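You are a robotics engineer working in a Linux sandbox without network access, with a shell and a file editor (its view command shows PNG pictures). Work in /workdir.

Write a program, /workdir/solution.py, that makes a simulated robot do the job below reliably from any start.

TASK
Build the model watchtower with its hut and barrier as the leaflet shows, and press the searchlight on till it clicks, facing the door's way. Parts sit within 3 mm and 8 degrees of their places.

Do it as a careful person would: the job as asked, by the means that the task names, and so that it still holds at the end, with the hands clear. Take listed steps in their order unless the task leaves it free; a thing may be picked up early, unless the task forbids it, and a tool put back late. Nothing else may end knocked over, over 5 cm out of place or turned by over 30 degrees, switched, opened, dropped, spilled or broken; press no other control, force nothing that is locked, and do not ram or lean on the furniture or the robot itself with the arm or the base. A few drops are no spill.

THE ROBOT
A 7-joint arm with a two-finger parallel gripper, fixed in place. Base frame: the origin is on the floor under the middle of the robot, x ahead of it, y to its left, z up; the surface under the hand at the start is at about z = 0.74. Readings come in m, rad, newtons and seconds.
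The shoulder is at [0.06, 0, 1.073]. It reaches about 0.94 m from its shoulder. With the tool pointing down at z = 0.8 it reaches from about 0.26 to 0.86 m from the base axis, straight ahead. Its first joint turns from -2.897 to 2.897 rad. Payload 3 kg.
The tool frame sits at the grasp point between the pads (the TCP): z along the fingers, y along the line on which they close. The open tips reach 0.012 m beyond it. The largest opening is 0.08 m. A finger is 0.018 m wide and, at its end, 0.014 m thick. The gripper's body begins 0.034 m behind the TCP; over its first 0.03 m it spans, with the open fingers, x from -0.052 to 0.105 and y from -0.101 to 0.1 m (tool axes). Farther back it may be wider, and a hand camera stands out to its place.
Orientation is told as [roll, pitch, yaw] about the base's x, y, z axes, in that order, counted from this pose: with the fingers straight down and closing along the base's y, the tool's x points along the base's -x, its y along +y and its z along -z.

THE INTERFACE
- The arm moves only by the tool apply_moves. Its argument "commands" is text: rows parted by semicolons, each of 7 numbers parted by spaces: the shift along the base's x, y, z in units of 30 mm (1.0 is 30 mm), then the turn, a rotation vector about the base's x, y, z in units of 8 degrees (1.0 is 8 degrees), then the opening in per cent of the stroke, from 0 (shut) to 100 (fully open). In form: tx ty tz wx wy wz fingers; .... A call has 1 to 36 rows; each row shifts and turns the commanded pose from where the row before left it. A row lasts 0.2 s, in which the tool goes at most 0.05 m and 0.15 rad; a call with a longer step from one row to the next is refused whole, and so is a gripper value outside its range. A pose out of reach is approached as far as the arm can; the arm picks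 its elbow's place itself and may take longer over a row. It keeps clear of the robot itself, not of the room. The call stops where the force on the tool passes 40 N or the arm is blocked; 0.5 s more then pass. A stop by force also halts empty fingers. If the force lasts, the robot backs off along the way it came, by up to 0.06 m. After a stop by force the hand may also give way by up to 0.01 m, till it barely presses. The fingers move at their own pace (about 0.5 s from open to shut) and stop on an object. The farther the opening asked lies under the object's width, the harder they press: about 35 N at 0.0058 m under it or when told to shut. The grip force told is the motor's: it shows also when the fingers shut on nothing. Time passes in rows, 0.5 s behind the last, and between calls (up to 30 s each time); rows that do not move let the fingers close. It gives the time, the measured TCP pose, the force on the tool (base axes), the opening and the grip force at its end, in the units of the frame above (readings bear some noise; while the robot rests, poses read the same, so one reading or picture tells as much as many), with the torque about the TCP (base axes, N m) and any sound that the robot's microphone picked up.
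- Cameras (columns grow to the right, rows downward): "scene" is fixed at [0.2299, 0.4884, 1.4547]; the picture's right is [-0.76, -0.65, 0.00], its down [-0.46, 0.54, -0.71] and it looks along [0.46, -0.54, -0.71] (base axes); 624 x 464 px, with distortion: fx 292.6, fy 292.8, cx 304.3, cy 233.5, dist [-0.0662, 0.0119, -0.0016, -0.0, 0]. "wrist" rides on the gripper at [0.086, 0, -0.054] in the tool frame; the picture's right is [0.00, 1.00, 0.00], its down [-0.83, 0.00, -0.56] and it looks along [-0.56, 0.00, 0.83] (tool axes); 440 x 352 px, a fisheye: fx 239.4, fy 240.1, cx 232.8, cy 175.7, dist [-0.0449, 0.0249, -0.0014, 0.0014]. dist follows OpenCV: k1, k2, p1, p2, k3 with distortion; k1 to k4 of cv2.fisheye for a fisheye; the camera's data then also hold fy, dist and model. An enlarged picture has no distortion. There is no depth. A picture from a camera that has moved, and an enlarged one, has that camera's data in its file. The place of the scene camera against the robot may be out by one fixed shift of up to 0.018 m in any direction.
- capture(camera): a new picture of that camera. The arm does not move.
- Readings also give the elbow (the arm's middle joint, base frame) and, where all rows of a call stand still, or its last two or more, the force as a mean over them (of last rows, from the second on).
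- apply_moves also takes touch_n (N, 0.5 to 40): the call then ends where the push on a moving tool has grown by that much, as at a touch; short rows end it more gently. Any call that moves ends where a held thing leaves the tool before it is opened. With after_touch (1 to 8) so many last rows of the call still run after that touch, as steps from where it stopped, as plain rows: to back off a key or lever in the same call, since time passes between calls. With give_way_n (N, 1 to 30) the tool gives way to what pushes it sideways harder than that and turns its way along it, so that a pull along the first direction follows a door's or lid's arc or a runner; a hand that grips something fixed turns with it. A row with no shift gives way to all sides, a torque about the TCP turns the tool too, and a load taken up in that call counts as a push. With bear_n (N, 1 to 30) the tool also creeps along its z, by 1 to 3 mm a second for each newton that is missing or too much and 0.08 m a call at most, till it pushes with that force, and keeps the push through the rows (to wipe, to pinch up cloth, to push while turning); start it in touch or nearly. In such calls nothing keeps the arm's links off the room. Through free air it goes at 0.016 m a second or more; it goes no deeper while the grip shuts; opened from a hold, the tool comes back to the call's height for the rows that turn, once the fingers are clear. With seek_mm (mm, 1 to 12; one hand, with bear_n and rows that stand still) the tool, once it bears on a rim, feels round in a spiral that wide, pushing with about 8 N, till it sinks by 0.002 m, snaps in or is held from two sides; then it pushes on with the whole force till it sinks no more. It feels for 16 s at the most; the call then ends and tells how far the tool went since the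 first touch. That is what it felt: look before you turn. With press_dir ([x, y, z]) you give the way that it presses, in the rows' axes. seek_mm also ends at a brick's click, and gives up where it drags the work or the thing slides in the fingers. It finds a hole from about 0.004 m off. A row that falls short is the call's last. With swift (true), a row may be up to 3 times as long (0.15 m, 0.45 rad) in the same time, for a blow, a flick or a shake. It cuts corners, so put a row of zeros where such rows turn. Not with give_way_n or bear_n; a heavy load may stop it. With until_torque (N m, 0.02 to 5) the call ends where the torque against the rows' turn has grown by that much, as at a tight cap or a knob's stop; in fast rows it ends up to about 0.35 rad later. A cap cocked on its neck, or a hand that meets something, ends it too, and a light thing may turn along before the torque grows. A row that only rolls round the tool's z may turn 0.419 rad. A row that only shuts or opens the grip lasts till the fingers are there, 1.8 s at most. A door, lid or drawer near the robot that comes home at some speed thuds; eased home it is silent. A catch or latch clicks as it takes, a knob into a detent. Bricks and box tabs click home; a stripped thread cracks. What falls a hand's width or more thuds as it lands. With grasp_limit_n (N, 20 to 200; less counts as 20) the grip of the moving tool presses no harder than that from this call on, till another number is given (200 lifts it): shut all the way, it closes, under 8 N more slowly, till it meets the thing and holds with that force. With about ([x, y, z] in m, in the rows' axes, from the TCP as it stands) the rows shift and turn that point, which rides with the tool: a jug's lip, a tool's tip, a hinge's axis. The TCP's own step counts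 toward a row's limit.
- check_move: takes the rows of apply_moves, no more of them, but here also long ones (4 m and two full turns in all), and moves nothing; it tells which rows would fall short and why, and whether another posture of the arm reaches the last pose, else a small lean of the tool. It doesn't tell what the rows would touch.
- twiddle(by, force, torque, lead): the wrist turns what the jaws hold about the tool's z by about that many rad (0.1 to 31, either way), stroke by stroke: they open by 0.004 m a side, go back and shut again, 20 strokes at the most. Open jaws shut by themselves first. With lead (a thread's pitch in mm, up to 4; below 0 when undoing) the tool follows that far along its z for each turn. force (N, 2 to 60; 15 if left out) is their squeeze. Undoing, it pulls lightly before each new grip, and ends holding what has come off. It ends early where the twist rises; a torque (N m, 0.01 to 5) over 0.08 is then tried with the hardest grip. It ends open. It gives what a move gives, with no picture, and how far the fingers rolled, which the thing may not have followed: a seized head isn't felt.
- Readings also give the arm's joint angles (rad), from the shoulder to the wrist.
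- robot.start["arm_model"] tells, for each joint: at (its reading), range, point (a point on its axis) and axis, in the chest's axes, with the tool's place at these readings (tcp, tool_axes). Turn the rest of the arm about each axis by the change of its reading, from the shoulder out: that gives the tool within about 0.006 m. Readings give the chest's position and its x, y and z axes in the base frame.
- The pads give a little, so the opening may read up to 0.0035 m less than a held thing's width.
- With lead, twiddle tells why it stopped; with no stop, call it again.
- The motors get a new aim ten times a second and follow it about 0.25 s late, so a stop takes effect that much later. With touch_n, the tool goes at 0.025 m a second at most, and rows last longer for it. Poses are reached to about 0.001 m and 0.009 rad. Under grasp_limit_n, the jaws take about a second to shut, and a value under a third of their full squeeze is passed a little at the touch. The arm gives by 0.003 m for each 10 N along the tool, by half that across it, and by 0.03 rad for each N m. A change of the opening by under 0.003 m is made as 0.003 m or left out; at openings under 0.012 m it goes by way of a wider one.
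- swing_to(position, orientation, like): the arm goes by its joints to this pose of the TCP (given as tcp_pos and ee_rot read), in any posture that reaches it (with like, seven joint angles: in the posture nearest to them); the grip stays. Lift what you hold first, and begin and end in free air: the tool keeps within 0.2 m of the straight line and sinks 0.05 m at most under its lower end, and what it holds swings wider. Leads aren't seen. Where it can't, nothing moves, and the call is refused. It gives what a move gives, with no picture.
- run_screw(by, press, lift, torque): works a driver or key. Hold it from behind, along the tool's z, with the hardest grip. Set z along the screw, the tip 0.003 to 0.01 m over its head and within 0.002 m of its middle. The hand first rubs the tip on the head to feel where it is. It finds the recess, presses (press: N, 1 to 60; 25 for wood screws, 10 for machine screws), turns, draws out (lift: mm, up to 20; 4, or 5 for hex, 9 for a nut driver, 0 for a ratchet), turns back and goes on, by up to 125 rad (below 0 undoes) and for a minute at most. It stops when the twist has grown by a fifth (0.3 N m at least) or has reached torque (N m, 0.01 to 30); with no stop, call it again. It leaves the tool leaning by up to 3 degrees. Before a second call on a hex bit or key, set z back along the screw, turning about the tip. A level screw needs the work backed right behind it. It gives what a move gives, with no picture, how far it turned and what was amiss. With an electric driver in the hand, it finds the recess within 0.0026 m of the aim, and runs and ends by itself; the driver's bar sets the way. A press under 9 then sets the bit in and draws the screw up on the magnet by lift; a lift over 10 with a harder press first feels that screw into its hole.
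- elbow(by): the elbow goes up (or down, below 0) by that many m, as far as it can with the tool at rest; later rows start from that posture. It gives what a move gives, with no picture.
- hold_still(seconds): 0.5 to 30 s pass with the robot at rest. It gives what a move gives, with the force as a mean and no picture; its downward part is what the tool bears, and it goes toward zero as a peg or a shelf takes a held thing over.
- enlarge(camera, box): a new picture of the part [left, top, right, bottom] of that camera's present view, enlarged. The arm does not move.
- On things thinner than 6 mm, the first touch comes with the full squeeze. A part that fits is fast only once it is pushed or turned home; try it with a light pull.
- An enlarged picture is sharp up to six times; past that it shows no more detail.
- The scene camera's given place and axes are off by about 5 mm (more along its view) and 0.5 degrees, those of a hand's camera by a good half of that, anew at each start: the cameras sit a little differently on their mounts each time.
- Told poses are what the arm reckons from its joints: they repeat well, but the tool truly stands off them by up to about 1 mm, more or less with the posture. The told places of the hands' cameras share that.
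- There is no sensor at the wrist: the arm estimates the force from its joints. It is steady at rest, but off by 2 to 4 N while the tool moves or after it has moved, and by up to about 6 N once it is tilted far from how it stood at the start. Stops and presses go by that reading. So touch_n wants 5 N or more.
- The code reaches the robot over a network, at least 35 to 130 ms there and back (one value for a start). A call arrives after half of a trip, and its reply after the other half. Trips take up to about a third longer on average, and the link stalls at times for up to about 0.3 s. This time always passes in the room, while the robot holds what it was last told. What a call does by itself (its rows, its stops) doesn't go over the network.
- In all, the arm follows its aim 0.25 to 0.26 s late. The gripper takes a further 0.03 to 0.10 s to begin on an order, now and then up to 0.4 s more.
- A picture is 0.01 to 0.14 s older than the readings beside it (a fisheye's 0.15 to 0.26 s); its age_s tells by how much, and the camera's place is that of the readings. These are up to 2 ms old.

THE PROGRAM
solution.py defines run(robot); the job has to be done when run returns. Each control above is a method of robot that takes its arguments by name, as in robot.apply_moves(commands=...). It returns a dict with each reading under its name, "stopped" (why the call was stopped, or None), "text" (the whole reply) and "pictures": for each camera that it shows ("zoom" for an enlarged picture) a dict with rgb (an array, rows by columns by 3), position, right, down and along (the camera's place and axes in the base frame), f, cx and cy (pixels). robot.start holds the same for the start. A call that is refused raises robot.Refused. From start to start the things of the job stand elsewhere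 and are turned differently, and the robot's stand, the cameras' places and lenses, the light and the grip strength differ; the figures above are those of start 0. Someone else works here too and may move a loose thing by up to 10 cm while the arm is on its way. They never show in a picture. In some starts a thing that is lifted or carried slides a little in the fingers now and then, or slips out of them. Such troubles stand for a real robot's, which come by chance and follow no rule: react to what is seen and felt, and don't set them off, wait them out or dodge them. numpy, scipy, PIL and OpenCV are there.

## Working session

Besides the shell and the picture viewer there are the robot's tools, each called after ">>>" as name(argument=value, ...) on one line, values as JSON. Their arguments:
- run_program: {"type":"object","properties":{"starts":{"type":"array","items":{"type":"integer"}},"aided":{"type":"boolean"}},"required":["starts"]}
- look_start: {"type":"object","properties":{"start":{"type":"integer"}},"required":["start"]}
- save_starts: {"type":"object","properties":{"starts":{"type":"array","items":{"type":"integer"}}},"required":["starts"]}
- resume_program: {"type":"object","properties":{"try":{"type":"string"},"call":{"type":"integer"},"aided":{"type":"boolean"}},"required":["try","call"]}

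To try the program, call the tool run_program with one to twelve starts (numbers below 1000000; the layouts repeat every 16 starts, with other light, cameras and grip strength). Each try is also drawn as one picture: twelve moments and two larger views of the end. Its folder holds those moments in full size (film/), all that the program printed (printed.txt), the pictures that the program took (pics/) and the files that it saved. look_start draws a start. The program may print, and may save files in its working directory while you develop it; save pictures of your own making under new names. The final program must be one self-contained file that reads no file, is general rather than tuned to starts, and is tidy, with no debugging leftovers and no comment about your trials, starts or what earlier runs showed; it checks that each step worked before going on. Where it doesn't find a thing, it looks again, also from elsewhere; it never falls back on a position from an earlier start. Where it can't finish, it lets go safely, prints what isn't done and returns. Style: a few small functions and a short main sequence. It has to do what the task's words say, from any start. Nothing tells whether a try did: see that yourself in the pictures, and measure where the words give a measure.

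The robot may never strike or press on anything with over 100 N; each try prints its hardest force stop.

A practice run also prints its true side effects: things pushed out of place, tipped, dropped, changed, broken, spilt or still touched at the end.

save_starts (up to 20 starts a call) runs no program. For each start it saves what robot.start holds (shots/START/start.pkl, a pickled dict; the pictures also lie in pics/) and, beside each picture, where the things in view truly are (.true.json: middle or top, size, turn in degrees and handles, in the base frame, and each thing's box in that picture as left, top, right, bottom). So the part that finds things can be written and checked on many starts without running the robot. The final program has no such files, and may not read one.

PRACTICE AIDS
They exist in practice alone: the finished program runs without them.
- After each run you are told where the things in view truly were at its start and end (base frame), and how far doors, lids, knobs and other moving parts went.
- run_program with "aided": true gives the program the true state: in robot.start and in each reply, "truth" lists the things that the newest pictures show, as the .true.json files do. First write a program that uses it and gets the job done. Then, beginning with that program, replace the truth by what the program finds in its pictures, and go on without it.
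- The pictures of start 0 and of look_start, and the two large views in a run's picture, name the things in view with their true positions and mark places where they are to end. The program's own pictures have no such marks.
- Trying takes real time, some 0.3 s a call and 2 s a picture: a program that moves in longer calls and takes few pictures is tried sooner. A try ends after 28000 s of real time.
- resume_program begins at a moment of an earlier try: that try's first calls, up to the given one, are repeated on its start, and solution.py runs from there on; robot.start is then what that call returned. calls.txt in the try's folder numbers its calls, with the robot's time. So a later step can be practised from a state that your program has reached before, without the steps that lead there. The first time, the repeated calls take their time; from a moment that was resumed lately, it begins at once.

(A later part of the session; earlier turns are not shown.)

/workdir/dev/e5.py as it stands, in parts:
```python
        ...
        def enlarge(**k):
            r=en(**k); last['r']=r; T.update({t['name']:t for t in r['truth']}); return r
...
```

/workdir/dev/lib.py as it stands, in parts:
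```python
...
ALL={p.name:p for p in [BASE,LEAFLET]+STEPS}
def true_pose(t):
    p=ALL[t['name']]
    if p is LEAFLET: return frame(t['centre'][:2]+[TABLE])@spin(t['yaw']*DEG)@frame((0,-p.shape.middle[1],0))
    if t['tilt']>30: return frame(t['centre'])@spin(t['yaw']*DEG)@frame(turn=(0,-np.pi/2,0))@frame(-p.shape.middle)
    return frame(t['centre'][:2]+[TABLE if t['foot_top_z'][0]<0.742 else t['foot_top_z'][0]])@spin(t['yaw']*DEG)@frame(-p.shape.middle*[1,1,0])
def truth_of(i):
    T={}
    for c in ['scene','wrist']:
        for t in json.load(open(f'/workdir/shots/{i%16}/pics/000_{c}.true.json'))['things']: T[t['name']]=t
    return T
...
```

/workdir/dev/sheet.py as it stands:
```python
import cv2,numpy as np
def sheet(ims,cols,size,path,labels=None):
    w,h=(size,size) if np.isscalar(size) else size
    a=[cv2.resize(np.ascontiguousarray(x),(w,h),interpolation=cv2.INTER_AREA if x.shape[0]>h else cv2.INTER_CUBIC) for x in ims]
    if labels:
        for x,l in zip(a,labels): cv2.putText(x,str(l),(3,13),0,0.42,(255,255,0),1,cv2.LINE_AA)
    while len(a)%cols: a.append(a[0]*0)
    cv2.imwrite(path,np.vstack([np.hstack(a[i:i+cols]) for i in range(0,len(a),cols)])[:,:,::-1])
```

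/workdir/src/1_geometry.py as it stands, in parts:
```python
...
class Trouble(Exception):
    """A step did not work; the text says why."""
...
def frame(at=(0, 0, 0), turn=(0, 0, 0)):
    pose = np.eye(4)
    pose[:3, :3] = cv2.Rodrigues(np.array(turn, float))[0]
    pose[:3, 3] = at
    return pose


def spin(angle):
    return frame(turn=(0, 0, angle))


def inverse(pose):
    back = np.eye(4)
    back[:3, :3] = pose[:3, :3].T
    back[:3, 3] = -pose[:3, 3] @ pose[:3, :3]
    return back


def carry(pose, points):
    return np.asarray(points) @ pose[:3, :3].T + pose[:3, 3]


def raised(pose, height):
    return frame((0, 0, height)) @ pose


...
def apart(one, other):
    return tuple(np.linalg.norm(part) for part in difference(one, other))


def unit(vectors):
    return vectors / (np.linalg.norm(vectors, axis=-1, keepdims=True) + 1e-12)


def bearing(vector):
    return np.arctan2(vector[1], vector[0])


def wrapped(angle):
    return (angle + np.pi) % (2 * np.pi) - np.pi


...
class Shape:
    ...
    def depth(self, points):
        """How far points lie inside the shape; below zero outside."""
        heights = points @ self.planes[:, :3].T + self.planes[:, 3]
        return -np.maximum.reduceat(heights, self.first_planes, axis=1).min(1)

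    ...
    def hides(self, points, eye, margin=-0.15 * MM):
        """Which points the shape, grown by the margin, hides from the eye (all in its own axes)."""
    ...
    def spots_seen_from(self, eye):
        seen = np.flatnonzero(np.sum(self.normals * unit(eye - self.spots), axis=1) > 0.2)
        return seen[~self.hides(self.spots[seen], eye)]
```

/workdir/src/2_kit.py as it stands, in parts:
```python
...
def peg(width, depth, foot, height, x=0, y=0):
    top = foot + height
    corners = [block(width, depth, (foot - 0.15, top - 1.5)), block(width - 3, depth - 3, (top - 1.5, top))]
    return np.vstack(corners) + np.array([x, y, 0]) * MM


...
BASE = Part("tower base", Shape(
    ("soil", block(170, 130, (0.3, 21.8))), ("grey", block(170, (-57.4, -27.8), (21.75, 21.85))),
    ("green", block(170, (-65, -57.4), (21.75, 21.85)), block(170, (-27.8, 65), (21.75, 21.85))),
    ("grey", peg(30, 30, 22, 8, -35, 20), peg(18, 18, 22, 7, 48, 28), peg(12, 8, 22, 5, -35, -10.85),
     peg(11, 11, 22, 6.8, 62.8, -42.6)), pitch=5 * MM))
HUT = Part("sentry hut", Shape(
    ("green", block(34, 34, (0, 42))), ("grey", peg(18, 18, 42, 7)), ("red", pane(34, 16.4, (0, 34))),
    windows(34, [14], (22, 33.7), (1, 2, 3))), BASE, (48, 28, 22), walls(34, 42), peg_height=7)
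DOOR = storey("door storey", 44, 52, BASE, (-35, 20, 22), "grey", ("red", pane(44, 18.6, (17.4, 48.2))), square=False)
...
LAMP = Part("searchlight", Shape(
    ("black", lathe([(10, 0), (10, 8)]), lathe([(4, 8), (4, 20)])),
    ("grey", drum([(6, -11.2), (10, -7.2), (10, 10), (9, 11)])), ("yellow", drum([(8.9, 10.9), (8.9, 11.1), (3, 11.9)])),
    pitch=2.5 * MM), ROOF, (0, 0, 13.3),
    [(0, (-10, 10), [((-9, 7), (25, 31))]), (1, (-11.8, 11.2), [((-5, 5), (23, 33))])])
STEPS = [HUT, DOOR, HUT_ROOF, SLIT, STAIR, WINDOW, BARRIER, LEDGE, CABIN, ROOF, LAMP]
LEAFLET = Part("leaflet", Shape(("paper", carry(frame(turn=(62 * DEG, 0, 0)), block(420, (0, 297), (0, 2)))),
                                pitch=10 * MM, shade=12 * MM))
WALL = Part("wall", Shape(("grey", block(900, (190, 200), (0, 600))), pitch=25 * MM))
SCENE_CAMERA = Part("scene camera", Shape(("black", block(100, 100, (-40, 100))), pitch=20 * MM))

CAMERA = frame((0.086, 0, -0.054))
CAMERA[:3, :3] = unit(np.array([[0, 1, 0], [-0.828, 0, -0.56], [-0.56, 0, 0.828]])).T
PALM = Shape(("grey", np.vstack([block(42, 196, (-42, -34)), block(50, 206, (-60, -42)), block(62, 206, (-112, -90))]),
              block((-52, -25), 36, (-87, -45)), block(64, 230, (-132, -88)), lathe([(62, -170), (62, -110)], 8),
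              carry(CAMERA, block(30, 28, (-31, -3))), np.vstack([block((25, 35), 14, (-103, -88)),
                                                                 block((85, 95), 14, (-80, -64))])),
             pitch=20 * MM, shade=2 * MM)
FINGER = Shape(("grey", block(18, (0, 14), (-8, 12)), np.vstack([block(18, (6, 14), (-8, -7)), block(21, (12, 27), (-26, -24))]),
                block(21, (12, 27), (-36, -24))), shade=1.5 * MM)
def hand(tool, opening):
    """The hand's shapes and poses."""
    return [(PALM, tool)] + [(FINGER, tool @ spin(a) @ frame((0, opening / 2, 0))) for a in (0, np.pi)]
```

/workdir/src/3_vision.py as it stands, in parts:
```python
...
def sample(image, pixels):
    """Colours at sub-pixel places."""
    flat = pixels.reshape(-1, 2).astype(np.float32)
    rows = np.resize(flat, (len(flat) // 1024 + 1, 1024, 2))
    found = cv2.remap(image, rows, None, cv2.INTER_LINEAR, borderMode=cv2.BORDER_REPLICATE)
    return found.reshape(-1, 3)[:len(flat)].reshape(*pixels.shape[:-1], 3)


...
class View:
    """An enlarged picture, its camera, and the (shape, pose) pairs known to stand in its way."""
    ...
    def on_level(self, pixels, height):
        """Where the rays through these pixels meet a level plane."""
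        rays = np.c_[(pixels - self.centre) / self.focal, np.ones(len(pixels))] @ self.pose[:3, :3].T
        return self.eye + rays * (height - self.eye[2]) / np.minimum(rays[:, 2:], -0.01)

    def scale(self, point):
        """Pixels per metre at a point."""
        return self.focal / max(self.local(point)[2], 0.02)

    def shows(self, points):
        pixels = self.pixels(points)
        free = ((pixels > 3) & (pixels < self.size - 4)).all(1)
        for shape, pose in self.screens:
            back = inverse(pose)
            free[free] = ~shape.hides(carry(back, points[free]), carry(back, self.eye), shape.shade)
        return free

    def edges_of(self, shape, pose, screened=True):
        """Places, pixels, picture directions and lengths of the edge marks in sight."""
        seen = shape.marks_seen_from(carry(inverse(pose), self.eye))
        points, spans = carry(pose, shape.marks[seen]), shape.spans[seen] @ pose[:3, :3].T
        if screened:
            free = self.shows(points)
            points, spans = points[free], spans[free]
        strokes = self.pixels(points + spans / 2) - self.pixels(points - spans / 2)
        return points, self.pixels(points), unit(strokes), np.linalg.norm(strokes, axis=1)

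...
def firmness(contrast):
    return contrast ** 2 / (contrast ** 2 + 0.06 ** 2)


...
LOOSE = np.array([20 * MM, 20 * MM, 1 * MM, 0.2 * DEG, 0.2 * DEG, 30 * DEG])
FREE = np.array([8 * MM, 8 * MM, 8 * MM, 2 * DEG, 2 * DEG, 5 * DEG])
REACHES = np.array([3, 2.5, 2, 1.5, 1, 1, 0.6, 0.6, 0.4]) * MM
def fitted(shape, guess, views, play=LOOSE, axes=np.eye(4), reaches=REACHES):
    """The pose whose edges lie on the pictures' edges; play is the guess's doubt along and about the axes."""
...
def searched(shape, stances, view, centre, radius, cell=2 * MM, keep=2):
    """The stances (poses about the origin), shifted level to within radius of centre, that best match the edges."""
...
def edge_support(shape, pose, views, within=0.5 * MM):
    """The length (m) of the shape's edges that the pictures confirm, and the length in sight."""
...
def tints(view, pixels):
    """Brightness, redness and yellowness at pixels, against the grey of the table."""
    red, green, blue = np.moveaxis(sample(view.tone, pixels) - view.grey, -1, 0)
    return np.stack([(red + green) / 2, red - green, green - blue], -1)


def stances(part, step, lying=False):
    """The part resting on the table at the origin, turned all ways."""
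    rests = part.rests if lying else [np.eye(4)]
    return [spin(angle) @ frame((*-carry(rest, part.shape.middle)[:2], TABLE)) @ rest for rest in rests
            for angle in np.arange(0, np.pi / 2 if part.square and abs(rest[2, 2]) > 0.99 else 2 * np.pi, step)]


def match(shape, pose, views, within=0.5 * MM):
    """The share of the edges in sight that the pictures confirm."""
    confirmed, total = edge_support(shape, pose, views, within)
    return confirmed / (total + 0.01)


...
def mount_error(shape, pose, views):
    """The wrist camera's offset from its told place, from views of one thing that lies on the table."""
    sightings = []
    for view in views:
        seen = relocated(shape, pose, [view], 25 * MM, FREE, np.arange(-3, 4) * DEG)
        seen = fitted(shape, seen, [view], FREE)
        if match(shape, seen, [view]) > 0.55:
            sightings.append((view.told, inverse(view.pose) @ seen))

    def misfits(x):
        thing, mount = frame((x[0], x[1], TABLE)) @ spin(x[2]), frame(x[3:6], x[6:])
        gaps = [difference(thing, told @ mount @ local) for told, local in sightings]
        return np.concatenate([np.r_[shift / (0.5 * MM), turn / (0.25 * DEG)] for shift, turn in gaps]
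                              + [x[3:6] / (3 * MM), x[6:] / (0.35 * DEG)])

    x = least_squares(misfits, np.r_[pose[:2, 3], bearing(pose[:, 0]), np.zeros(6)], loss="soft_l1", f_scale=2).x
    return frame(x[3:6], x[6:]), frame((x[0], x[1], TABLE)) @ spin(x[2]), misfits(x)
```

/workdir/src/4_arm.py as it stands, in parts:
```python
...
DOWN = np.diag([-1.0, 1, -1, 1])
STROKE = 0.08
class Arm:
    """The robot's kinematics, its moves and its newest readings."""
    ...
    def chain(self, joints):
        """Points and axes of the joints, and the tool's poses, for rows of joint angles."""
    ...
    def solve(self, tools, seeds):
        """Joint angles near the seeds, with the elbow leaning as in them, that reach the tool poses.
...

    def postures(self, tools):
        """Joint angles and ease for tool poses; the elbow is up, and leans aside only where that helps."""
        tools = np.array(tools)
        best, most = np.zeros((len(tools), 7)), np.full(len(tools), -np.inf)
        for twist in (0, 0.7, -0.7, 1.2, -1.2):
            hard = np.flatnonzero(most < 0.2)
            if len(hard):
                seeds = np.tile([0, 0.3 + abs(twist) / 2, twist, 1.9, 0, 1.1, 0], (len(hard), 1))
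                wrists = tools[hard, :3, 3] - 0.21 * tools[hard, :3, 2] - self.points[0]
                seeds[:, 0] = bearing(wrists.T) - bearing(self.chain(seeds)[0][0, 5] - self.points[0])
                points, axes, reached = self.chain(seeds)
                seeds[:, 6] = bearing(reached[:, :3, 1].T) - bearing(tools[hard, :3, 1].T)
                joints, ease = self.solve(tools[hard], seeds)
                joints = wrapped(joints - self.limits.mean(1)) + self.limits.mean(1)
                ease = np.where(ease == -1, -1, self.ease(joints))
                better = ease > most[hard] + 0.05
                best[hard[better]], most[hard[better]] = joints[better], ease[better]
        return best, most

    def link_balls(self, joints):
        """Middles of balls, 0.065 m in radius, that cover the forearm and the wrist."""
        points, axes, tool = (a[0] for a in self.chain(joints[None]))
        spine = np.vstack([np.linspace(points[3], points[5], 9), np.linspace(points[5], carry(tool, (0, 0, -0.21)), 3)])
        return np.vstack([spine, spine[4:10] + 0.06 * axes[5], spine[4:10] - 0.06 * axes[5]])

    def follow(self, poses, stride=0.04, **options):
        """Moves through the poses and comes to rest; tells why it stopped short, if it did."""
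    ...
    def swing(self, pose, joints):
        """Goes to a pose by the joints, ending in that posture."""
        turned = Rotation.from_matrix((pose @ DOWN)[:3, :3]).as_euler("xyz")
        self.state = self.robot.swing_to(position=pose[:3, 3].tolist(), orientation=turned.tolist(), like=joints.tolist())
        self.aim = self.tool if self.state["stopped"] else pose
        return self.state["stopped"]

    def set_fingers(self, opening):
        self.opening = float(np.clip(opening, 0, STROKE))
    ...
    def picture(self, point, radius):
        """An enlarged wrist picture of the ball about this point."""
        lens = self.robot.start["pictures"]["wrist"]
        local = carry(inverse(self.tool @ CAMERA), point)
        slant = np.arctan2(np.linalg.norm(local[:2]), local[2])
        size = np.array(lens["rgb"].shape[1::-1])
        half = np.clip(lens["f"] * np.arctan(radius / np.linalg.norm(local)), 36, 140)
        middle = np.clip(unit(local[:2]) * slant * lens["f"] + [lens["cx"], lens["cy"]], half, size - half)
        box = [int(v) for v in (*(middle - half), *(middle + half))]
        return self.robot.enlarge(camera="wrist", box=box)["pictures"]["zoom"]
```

```bash
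cd /workdir && cat > src/5_bench.py <<'E'


# ---------------------------------------------------------------- the bench: where things are, and ways round them

def cloud_of(poses, without=None):
    """Points on things, each with the extra room to be left round it."""
    extra = {LEAFLET: 8 * MM, WALL: 10 * MM, SCENE_CAMERA: 20 * MM}
    return np.vstack([np.c_[carry(pose, part.shape.cloud), np.full(len(part.shape.cloud), extra.get(part, 0))]
                      for part, pose in poses.items() if part is not without])


class Bench:
    """What is known of the scene, with moves and looks that respect it."""

    def __init__(self, robot):
        self.arm = Arm(robot)
        self.poses = {SCENE_CAMERA: frame(robot.start["pictures"]["scene"]["position"])}
        self.built = [BASE]
        self.held, self.grasp, self.span = None, None, 0
        self.mount = np.eye(4)
        self.tabletop = []

    @property
    def floor(self):
        """The height above which nothing unseen can stand."""
        return TABLE + (0.075 if LEAFLET in self.poses else 0.28)

    def middle(self, part):
        return carry(self.poses[part], part.shape.middle)

    def load(self, tool):
        return [(self.held.shape, tool @ inverse(self.grasp))] if self.held else []

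    def lowest(self, tool):
        return min(carry(pose, shape.corners)[:, 2].min() for shape, pose in hand(tool, STROKE) + self.load(tool))

    def slack(self, bodies, cloud, joints=None, fingers=1):
        """Room (m) left round (shape, pose) bodies and, given its joints, the arm, beyond what they need.

        Spare room round the fingers is multiplied by the given factor.
        """
        least = 0.05
        for shape, pose in bodies:
            lowest = carry(pose, shape.corners)[:, 2].min()
            near = cloud[cloud[:, 2] > lowest - 0.05]
            near = near[np.sum((near[:, :3] - carry(pose, shape.middle)) ** 2, axis=1) < (shape.radius + 0.05) ** 2]
            gaps = -shape.depth(carry(inverse(pose), near[:, :3])) - near[:, 3] if len(near) else [1]
            room = min(np.min(gaps), lowest - TABLE) - (4 * MM if shape is PALM else 1.5 * MM)
            least = min(least, room * (fingers if shape is FINGER and room > 0 else 1))
        if joints is not None:
            balls = self.arm.link_balls(joints)
            high = cloud[cloud[:, 2] > balls[:, 2].min() - 0.13]
            if len(high):
                least = min(least, (cdist(balls, high[:, :3]) - high[:, 3]).min() - 0.075)
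        return least

    def rooms_between(self, first, last, cloud):
        """The room round the arm, the hand and its load along the joints' straight line, and the poses on it."""
        line = np.linspace(first, last, int(np.abs(last - first).max() / 0.04) + 2)
        tools, opening = self.arm.chain(line)[2], max(self.arm.width, self.arm.opening)
        return [self.slack(hand(tool, opening) + self.load(tool), cloud, q) for tool, q in zip(tools, line)], tools

    def lifted(self, tool, height, inward):
        """The tool raised till all of the hand is above a height, and drawn toward the robot by a share of that."""
        rise = max(0, height - self.lowest(tool))
        return frame((*(-inward * rise * unit(tool[:2, 3])), rise)) @ tool

    def way_to(self, goal, posture):
        """Poses and joint angles over the start and over the goal, as low as leaves the way clear; or None."""
        cloud, ends = cloud_of(self.poses), [self.arm.joints, posture]
        for height, inward in itertools.product(np.arange(self.floor, 1.2, 0.045), (0, 0.6)):
            tools = [self.lifted(tool, height, inward) for tool in (self.arm.aim, goal)]
            joints, ease = self.arm.solve(tools, ends)
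            if ease.min() > -0.5:
                rooms, across = self.rooms_between(*joints, cloud)
                if min(rooms) > 0.012 and min(map(self.lowest, across)) > self.floor - 0.012:
                    legs = [self.rooms_between(low, high, cloud)[0] for low, high in zip(ends, joints)]
                    if all(min(leg) > min(leg[0] - MM, 0) for leg in legs):
                        return tools, joints
        return None

    def travel(self, goal, posture, way=None):
        """Up, across by the joints, and down to the goal."""
        way = way or self.way_to(goal, posture)
        if way is None:
            raise Trouble("there is no clear way for the arm")
        (above_start, above_goal), (first, last) = way
        if apart(self.arm.aim, above_start)[0] > MM:
            self.move([above_start])
        stages = np.linspace(first, last, int(np.abs(last - first).max() / 1.2) + 2)[1:]
        for pose, joints in zip([*self.arm.chain(stages)[2][:-1], above_goal], stages):
            self.check(self.arm.swing(pose, joints))
        if apart(above_goal, goal)[0] > MM:
            self.move([goal])

    def move(self, poses, **options):
        self.check(self.arm.follow(poses, **options))

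    def check(self, stopped):
        if self.held and self.arm.width < self.span - 6 * MM:
            raise Trouble(f"the {self.held.name} left the fingers")
        if stopped:
            raise Trouble(f"the arm stopped: {stopped}")

    def screens(self, eye, point, radius):
        """The known things that may stand between an eye and the ball about a point."""
        return [(part.shape, pose) for part, pose in self.poses.items()
                if np.linalg.norm(np.cross(self.middle(part) - eye, unit(point - eye))) < part.shape.radius + 1.5 * radius]

    def snap(self, point, radius):
        """A view of the ball about a point from where the hand is."""
        tool = self.arm.tool
        screens = hand(tool, self.arm.width) + self.load(tool) + self.screens((tool @ CAMERA)[:3, 3], point, radius)
        return View(self.arm.picture(point, radius), self.mount, screens)

    def viewpoints(self, point, side, distance, slant, target):
        """Reachable, clear tool poses and postures that see the point, the ones nearest to the wish first."""
        lead = 6 * DEG
        sight = carry(CAMERA, [0, -np.sin(lead), np.cos(lead)]) - CAMERA[:3, 3]
        wishes = sorted(itertools.product(np.arange(-180, 180, 20), (0, -12, 12, -24, 24), (1, 1.25, 1.6)),
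                        key=lambda wish: abs(wish[0]) / 30 + abs(wish[1]) / 15 + 4 * (wish[2] - 1))
        tools = []
        for turn, more, farther in wishes:
            tool = spin(side + turn * DEG) @ frame(turn=(0, 34 * DEG - lead - slant - more * DEG, 0)) @ DOWN
            tools.append(frame(point - carry(tool, CAMERA[:3, 3] + sight * distance * farther)) @ tool)
        cloud, (joints, ease) = cloud_of(self.poses), self.arm.postures(tools, twists=[0])
        probes = point + 12 * MM * np.vstack([np.eye(3), -np.eye(3)[:2]])
        for tool, posture in itertools.compress(zip(tools, joints), ease > 0.05):
            eye = (tool @ CAMERA)[:3, 3]
            hidden = any(part.shape.hides(carry(inverse(pose), probes), carry(inverse(pose), eye)).any()
                         for part, pose in self.poses.items() if target not in (part, ANYTHING))
            if self.lowest(tool) > self.floor and not hidden and self.slack(hand(tool, STROKE), cloud, posture) > 0.015:
                yield tool, posture

    def look(self, point, radius, side=None, distance=0.28, slant=40 * DEG, target=None):
        """Goes to see the point, looking toward the bearing side if it can; gives a list of one view or none."""
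        side = bearing(point) if side is None else side
        for tool, posture in itertools.islice(self.viewpoints(point, side, distance, slant, target), 5):
            way = self.way_to(tool, posture)
            if way:
                self.travel(tool, posture, way)
                return [self.snap(point, radius)]
        return []
E
cat > src/7_find.py <<'E'


# ---------------------------------------------------------------- finding things

SURE = 0.58


def lawns(view):
    """Places in a view that may be the base's grass, the largest first."""
    pixels = np.dstack(np.meshgrid(*map(np.arange, view.size)))
    _, redness, yellowness = np.moveaxis(tints(view, pixels), -1, 0)
    grass = ((yellowness > 0.25) & (redness < -0.04)).astype(np.uint8)
    grass = cv2.morphologyEx(grass, cv2.MORPH_CLOSE, np.ones((7, 7)))
    _, _, sizes, middles = cv2.connectedComponentsWithStats(grass)
    places = view.on_level(middles, TABLE + 0.022)
    areas = sizes[:, cv2.CC_STAT_AREA] / np.array([view.scale(place) for place in places]) ** 2
    return [places[i] for i in np.argsort(-areas) if 0.002 < areas[i] < 0.05 and 0.3 < np.hypot(*places[i, :2]) < 1]


def overviews(bench):
    """The scene camera's view, then wrist views from high up all along the table."""
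    height, width = bench.arm.robot.start["pictures"]["scene"]["rgb"].shape[:2]
    yield View(bench.arm.robot.enlarge(camera="scene", box=[0, 0, width, height])["pictures"]["zoom"])
    for turn in (0, 35, -35, 70, -70):
        place = carry(spin(bearing(bench.arm.rest_tool[:, 3]) + turn * DEG), (0.62, 0, TABLE))
        yield from bench.look(place, 0.3, distance=0.45, slant=25 * DEG)


def find_base(bench):
    for view in overviews(bench):
        for place in lawns(view)[:3]:
            for near in bench.look(place, 0.18, distance=0.42, slant=25 * DEG):
                found = searched(BASE.shape, stances(BASE, BASE.rests[:1], 3 * DEG), near, place, 0.08, 4 * MM, 4)
                found = [fitted(BASE.shape, fitted(BASE.shape, pose, [near], FREE), [near], FREE) for pose in found]
                for pose in sorted(found, key=lambda pose: -match(BASE.shape, pose, [near])):
                    grass, road = (tint_of(BASE.shape, pose, [near], colour)[2] for colour in ("green", "grey"))
                    if match(BASE.shape, pose, [near]) > SURE and grass - road > 0.15:
                        bench.poses[BASE] = frame((*pose[:2, 3], TABLE)) @ spin(bearing(pose[:, 0]))
                        return
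    raise Trouble("the base is not to be seen")


def find_leaflet(bench):
    """The leaflet stands behind the parts, and the wall behind it."""
    for turn in (0, -20, 20, -40, 40):
        side = bearing(bench.middle(BASE)) + turn * DEG
        place = carry(spin(side), (0.92, 0, TABLE + 0.13))
        facings = [spin(side + angle * DEG) @ frame((0, -0.07, TABLE)) for angle in range(-150, -29, 2)]
        for radius in (0.35, 0.12):
            for view in bench.look(place, 0.45, side, 0.6, 60 * DEG, ANYTHING):
                found = searched(LEAFLET.shape, facings, view, place, radius, 8 * MM, 4)
                pose = max((fitted(LEAFLET.shape, pose, [view], reaches=5 * REACHES) for pose in found),
                           key=lambda pose: evidence(LEAFLET.shape, pose, [view], 3 * MM))
                place = carry(pose, LEAFLET.shape.middle)
                confirmed, total = edge_support(LEAFLET.shape, pose, [view], 3 * MM)
                if confirmed > max(0.68 * total, 0.9):
                    bench.poses[LEAFLET] = bench.poses[WALL] = pose
                    return
    raise Trouble("the leaflet is not to be seen")


def calibrate(bench):
    """Looks at the base from all sides to learn how the wrist camera sits on the hand."""
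    place = bench.middle(BASE)
    views = [view for side, slant, distance in ((-100, 45, 0.26), (-45, 55, 0.28), (0, 35, 0.22), (50, 50, 0.26),
                                                (110, 40, 0.24), (170, 35, 0.26))
             for view in bench.look(place, 0.11, bearing(place) + side * DEG, distance, slant * DEG, BASE)]
    bench.mount, bench.poses[BASE] = mount_error(BASE.shape, bench.poses[BASE], views)


def door_of(part, pose, views):
    """The quarter turns of the pose that the door's colour in the views leaves possible."""
    turns = [pose @ spin(quarter * np.pi / 2) for quarter in range(4)]
    redness = np.array([tint_of(part.shape, turn, views, "red")[1] for turn in turns])
    return [turns[np.nanargmax(redness)]] if (redness > 0.22).any() else list(itertools.compress(turns, np.isnan(redness)))


def confirm(bench, part, pose, views):
    """Looks at a part from other sides, till its pose and its door's side are sure. Notes it and tells if they are."""
    place, views = carry(pose, part.shape.middle), list(views)
    side = bearing(place - views[0].eye)
    side -= np.copysign(100 * DEG, wrapped(side - bearing(place)))
    for _ in range(4):
        views += bench.look(place, part.shape.radius + 0.02, side, target=part)
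        pose = fitted(part.shape, pose, views, LOOSE if pose[2, 2] > 0.999 else FREE)
        if match(part.shape, pose, views) < SURE:
            return False
        ways = door_of(part, pose, views) if part in (HUT, DOOR) else [pose]
        if len(ways) < 2:
            bench.poses.update({part: way for way in ways})
            return bool(ways)
        side = min((bearing(way[:, 1]) for way in ways), key=lambda toward: abs(wrapped(toward - bearing(place))))
    return False


def inspect(bench, spot, tumbled):
    """Finds out which loose part lies at a spot, if any."""
    loose = [part for part in STEPS if part not in bench.built]
    for turn, slant in ((-45, 38), (45, 25)):
        for view in bench.look(spot, 0.08, bearing(spot) + turn * DEG, slant=slant * DEG):
            sightings = []
            for part in loose:
                rests = part.rests if part is LAMP or tumbled and part not in bench.poses else part.rests[:1]
                found = searched(part.shape, stances(part, rests, 6 * DEG), view, spot, 0.05, keep=1 + len(rests))
                sightings += [(part, fitted(part.shape, pose, [view])) for pose in found]
            for part, pose in sorted(sightings, key=lambda s: -evidence(s[0].shape, s[1], [view]))[:3]:
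                known = part in bench.poses and apart(pose, bench.poses[part])[0] < 8 * MM
                if not known and evidence(part.shape, pose, [view]) > 0.02 and confirm(bench, part, pose, [view]):
                    return


def unexplained(bench, view, spots):
    """The spots of a view that no known thing accounts for."""
    for shape, pose in bench.screens(view.eye, spots.mean(0), 1) if len(spots) else []:
        back, beyond = inverse(pose), spots + 0.05 * unit(spots - view.eye)
        spots = spots[~shape.hides(carry(back, beyond), carry(back, view.eye), 8 * MM + shape.shade)]
    return spots


def tiles_about(place):
    """Places to look down on, spreading out from a given one over the arm's reach."""
    tiles = [carry(spin(bearing(place) + step * 0.28 / reach), (reach, 0, TABLE + 0.01))
             for reach in (0.5, 0.78) for step in range(-2, 3)]
    return [np.r_[place[:2], TABLE + 0.01]] + sorted(tiles, key=lambda tile: np.linalg.norm(tile - place))


def survey(bench, place, tumbled=False):
    """Searches the table, starting at a place, till all parts are known."""
    tried = []
    for tile in tiles_about(place):
        for view in bench.look(tile, 0.21, distance=0.4, slant=18 * DEG, target=ANYTHING):
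            for spot in lone_corners(view):
                fresh = all(np.linalg.norm(spot - other) > 0.02 for other in tried)
                if fresh and 0.3 < np.hypot(*spot[:2]) < 1.05 and len(unexplained(bench, view, spot[None])):
                    tried.append(spot)
                    inspect(bench, spot, tumbled)
                if all(part in bench.poses for part in STEPS):
                    return True
    return False
E
python - <<'E'
s=open('/workdir/src/3_vision.py').read()
a=s.index('def stances'); b=s.index('def match')
s=s[:a]+'''def tint_of(shape, pose, views, colour):
    """The tints that the views show where the shape has this colour; not a number if they hardly show it."""
    found = []
    for view in views:
        seen = shape.spots_seen_from(carry(inverse(pose), view.eye))
        points = carry(pose, shape.spots[seen[shape.colours[seen] == colour]])
        found += list(tints(view, view.pixels(points[view.shows(points, shape)])))
    return np.median(found, axis=0) if len(found) >= 8 else np.full(3, np.nan)


def unrest(view):
    """How strongly corners, and edges of any kind, show round each pixel."""
    right, down = (cv2.Sobel(view.tone, -1, *order) / 4 for order in ((1, 0), (0, 1)))
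    slope = np.sqrt(np.sum(right ** 2 + down ** 2, axis=2)) + 1e-6
    xx, xy, yy = (cv2.GaussianBlur(firmness(slope / 2.5) / slope ** 2 * np.sum(a * b, axis=2), (0, 0), 9)
                  for a, b in ((right, right), (right, down), (down, down)))
    return (xx + yy) / 2 - np.hypot((xx - yy) / 2, xy), xx + yy


def lone_corners(view):
    """Places of the corners that stand out from the plain grey table, the strongest first."""
    corners, edges = unrest(view)
    rows, columns = np.nonzero((corners == cv2.dilate(corners, np.ones((15, 15)))) & (corners > 0.075))
    pixels = np.c_[columns, rows][np.argsort(-corners[rows, columns])]
    spots = view.on_level(pixels, TABLE + 0.02)
    angles = np.arange(24) * np.pi / 12
    rings = view.pixels(spots[:, None] + 0.06 * np.c_[np.cos(angles), np.sin(angles), 0 * angles])
    plain = (sample(cv2.merge([edges] * 3), rings)[..., 0] < 0.13) & (np.abs(tints(view, rings)[..., 1:]).max(-1) < 0.1)
    return spots[view.shows(spots) & (plain.mean(1) > 0.15)]


def stances(part, rests, step):
    """The part lying on the table at the origin in each of these ways, turned all round."""
    return [spin(angle) @ raised(rest, TABLE) for rest in rests
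            for angle in np.arange(0, np.pi / 2 if part.square and abs(rest[2, 2]) > 0.99 else 2 * np.pi, step)]


def evidence(shape, pose, views, within=0.5 * MM):
    """The length (m) of edges that speak for the pose, less those that speak against it."""
    confirmed, total = edge_support(shape, pose, views, within)
    return confirmed - total / 2


'''+s[b:]
s=s.replace('''    def shows(self, points):
        pixels = self.pixels(points)
        free = ((pixels > 3) & (pixels < self.size - 4)).all(1)
        for shape, pose in self.screens:
            back = inverse(pose)
            free[free] = ~shape.hides(carry(back, points[free]), carry(back, self.eye), shape.shade)
''','''    def shows(self, points, owner=None):
        """Which points lie in the picture with no screen, save their owner, before them."""
        pixels = self.pixels(points)
        free = ((pixels > 3) & (pixels < self.size - 4)).all(1)
        for shape, pose in self.screens:
            if shape is not owner and free.any():
                back = inverse(pose)
                free[free] = ~shape.hides(carry(back, points[free]), carry(back, self.eye), shape.shade)
''').replace("free = self.shows(points)\n","free = self.shows(points, shape)\n")
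s=s.replace('''    return frame(x[3:6], x[6:]), frame((x[0], x[1], TABLE)) @ spin(x[2]), misfits(x)''','''    return frame(x[3:6], x[6:]), frame((x[0], x[1], TABLE)) @ spin(x[2])''')
s=s.replace('''
    def misfits(x):''','''    if len(sightings) < 3:
        raise Trouble("the base is not where it was")

    def misfits(x):''')
open('/workdir/src/3_vision.py','w').write(s)
s=open('/workdir/src/4_arm.py').read()
s=s.replace("def postures(self, tools):","def postures(self, tools, twists=(0, 0.7, -0.7, 1.2, -1.2)):").replace("for twist in (0, 0.7, -0.7, 1.2, -1.2):","for twist in twists:")
s=s.replace('''        self.state = self.robot.swing_to(position=pose[:3, 3].tolist(), orientation=turned.tolist(), like=joints.tolist())
''','''        try:
            self.state = self.robot.swing_to(position=pose[:3, 3].tolist(), orientation=turned.tolist(), like=joints.tolist())
        except self.robot.Refused as refusal:
            return str(refusal)
''')
open('/workdir/src/4_arm.py','w').write(s)
s=open('/workdir/src/2_kit.py').read()
s=s.replace("\nCAMERA = frame","ANYTHING = object()\n\nCAMERA = frame")
s=s.replace('''    ("grey", peg(30, 30, 22, 8, -35, 20),''','''    ("pale", peg(30, 30, 22, 8, -35, 20),''')
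open('/workdir/src/2_kit.py','w').write(s)
E
cat > dev/v11.py <<'E'
from lib import *
np.set_printoptions(suppress=True,linewidth=200,precision=2)
for f in sorted(glob.glob('runs/008*')):
    D=pickle.load(open(f+'/log.pkl','rb')); L=D['log']; T=D['truth']; print(f)
    for n in ('sentry hut','door storey'):
        V=[View(e['pic'],D['mount'],hand(e['tool'],0.08)) for e in L if e['tag']==n]; p=ALL[n]; q=fitted(p.shape,true_pose(T[n]),V)
        print('  ',n,np.array([tint_of(p.shape,q@spin(k*np.pi/2),V,'red')[1] for k in range(4)]))
    e=L[0]; v=View(e['pic'],D['mount']); print('   grass',tint_of(BASE.shape,D['base'],[v],'green'),tint_of(BASE.shape,D['base'],[v],'grey'),np.array(lawns(v)))
    P=np.array([t['centre'] for n,t in T.items() if n not in('leaflet','tower base')]); hit=np.zeros(len(P),int); bad=[]
    for e in [e for e in L if e['tag']=='tile']:
        v=View(e['pic'],D['mount'],hand(e['tool'],0.08)+[(BASE.shape,D['base']),(LEAFLET.shape,D['leaflet'])])
        S=lone_corners(v); S=S[(np.hypot(*S[:,:2].T)>.3)&(np.hypot(*S[:,:2].T)<1.05)]
        d=cdist(S[:,:2],P[:,:2]); hit+=(d<.045).any(0); bad.append(int((d.min(1)>.05).sum()))
    print('   hits',hit,'bad',bad)
for i in range(16):
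    S=pickle.load(open(f'shots/{i}/start.pkl','rb')); print(i,np.array(lawns(View(S['pictures']['scene']))).ravel(),truth_of(i)['tower base']['centre'])
E
python dev/v11.py
```

```text
runs/008_start19
   sentry hut [ 0.64 -0.19   nan -0.19]
   door storey [ 0.68  0.06   nan -0.01]
   grass [-0.11 -0.08  0.54] [-0.06  0.03  0.02] [[0.67 0.11 0.76]]
   hits [2 1 3 4 1 4 1 2 1 2 3] bad [1, 1, 4, 1, 1, 1]
runs/008_start22
   sentry hut [ 0.58   nan -0.24 -0.19]
   door storey [ 0.67 -0.01 -0.     nan]
   grass [-0.12 -0.08  0.52] [0.09 0.03 0.05] [[0.51 0.44 0.76]]
   hits [2 2 1 2 1 2 1 3 2 4 2] bad [0, 5, 4, 4, 1, 6]
runs/008_start23
   sentry hut [ 0.64 -0.18 -0.07   nan]
   door storey [  nan  0.05 -0.01   nan]
   grass [-0.08 -0.07  0.55] [-0.02  0.03  0.02] [[0.52 0.05 0.76]]
   hits [2 2 3 3 4 2 2 2 3 1 2] bad [2, 1, 3, 2, 0, 0]
runs/008_start28
   sentry hut [  nan -0.12 -0.17   nan]
   door storey [0.71  nan 0.09 0.03]
   grass [-0.03 -0.07  0.54] [-0.18  0.03  0.01] [[0.53 0.26 0.76]]
   hits [1 2 2 4 2 2 4 3 4 1 1] bad [0, 4, 5, 0, 0, 1]
runs/008_start29
   sentry hut [ 0.64 -0.24   nan   nan]
   door storey [0.65 0.03  nan 0.02]
   grass [ 0.01 -0.07  0.54] [0.01 0.04 0.02] [[0.41 0.59 0.76]]
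   hits [2 4 2 3 1 2 3 2 1 2 2] bad [5, 5, 4, 0, 2, 0]
runs/008_start31
   sentry hut [  nan -0.16 -0.23 -0.15]
   door storey [  nan  0.03 -0.     nan]
   grass [-0.13 -0.08  0.53] [-0.02  0.03  0.03] [[0.72 0.24 0.76]]
   hits [2 2 2 2 4 3 1 2 2 3 4] bad [3, 1, 2, 2, 1, 0]
0 [0.7  0.34 0.76] [0.659, 0.323, 0.755]
1 [ 0.58 -0.23  0.76] [0.6, -0.221, 0.755]
2 [0.49 0.54 0.76] [0.476, 0.517, 0.755]
3 [0.68 0.11 0.76] [0.652, 0.12, 0.755]
4 [0.33 0.57 0.76] [0.308, 0.567, 0.755]
5 [0.58 0.2  0.76] [0.598, 0.182, 0.755]
6 [] [0.532, 0.447, 0.755]
7 [0.53 0.04 0.76] [0.516, 0.029, 0.755]
8 [0.63 0.16 0.76] [0.624, 0.146, 0.755]
9 [0.48 0.19 0.76] [0.495, 0.209, 0.755]
10 [0.61 0.26 0.76] [0.594, 0.236, 0.755]
11 [] [0.729, 0.183, 0.755]
12 [0.53 0.28 0.76] [0.522, 0.255, 0.755]
13 [0.4  0.6  0.76] [0.397, 0.583, 0.755]
14 [0.69 0.18 0.76] [0.693, 0.151, 0.755]
15 [0.72 0.24 0.76] [0.707, 0.252, 0.755]
```

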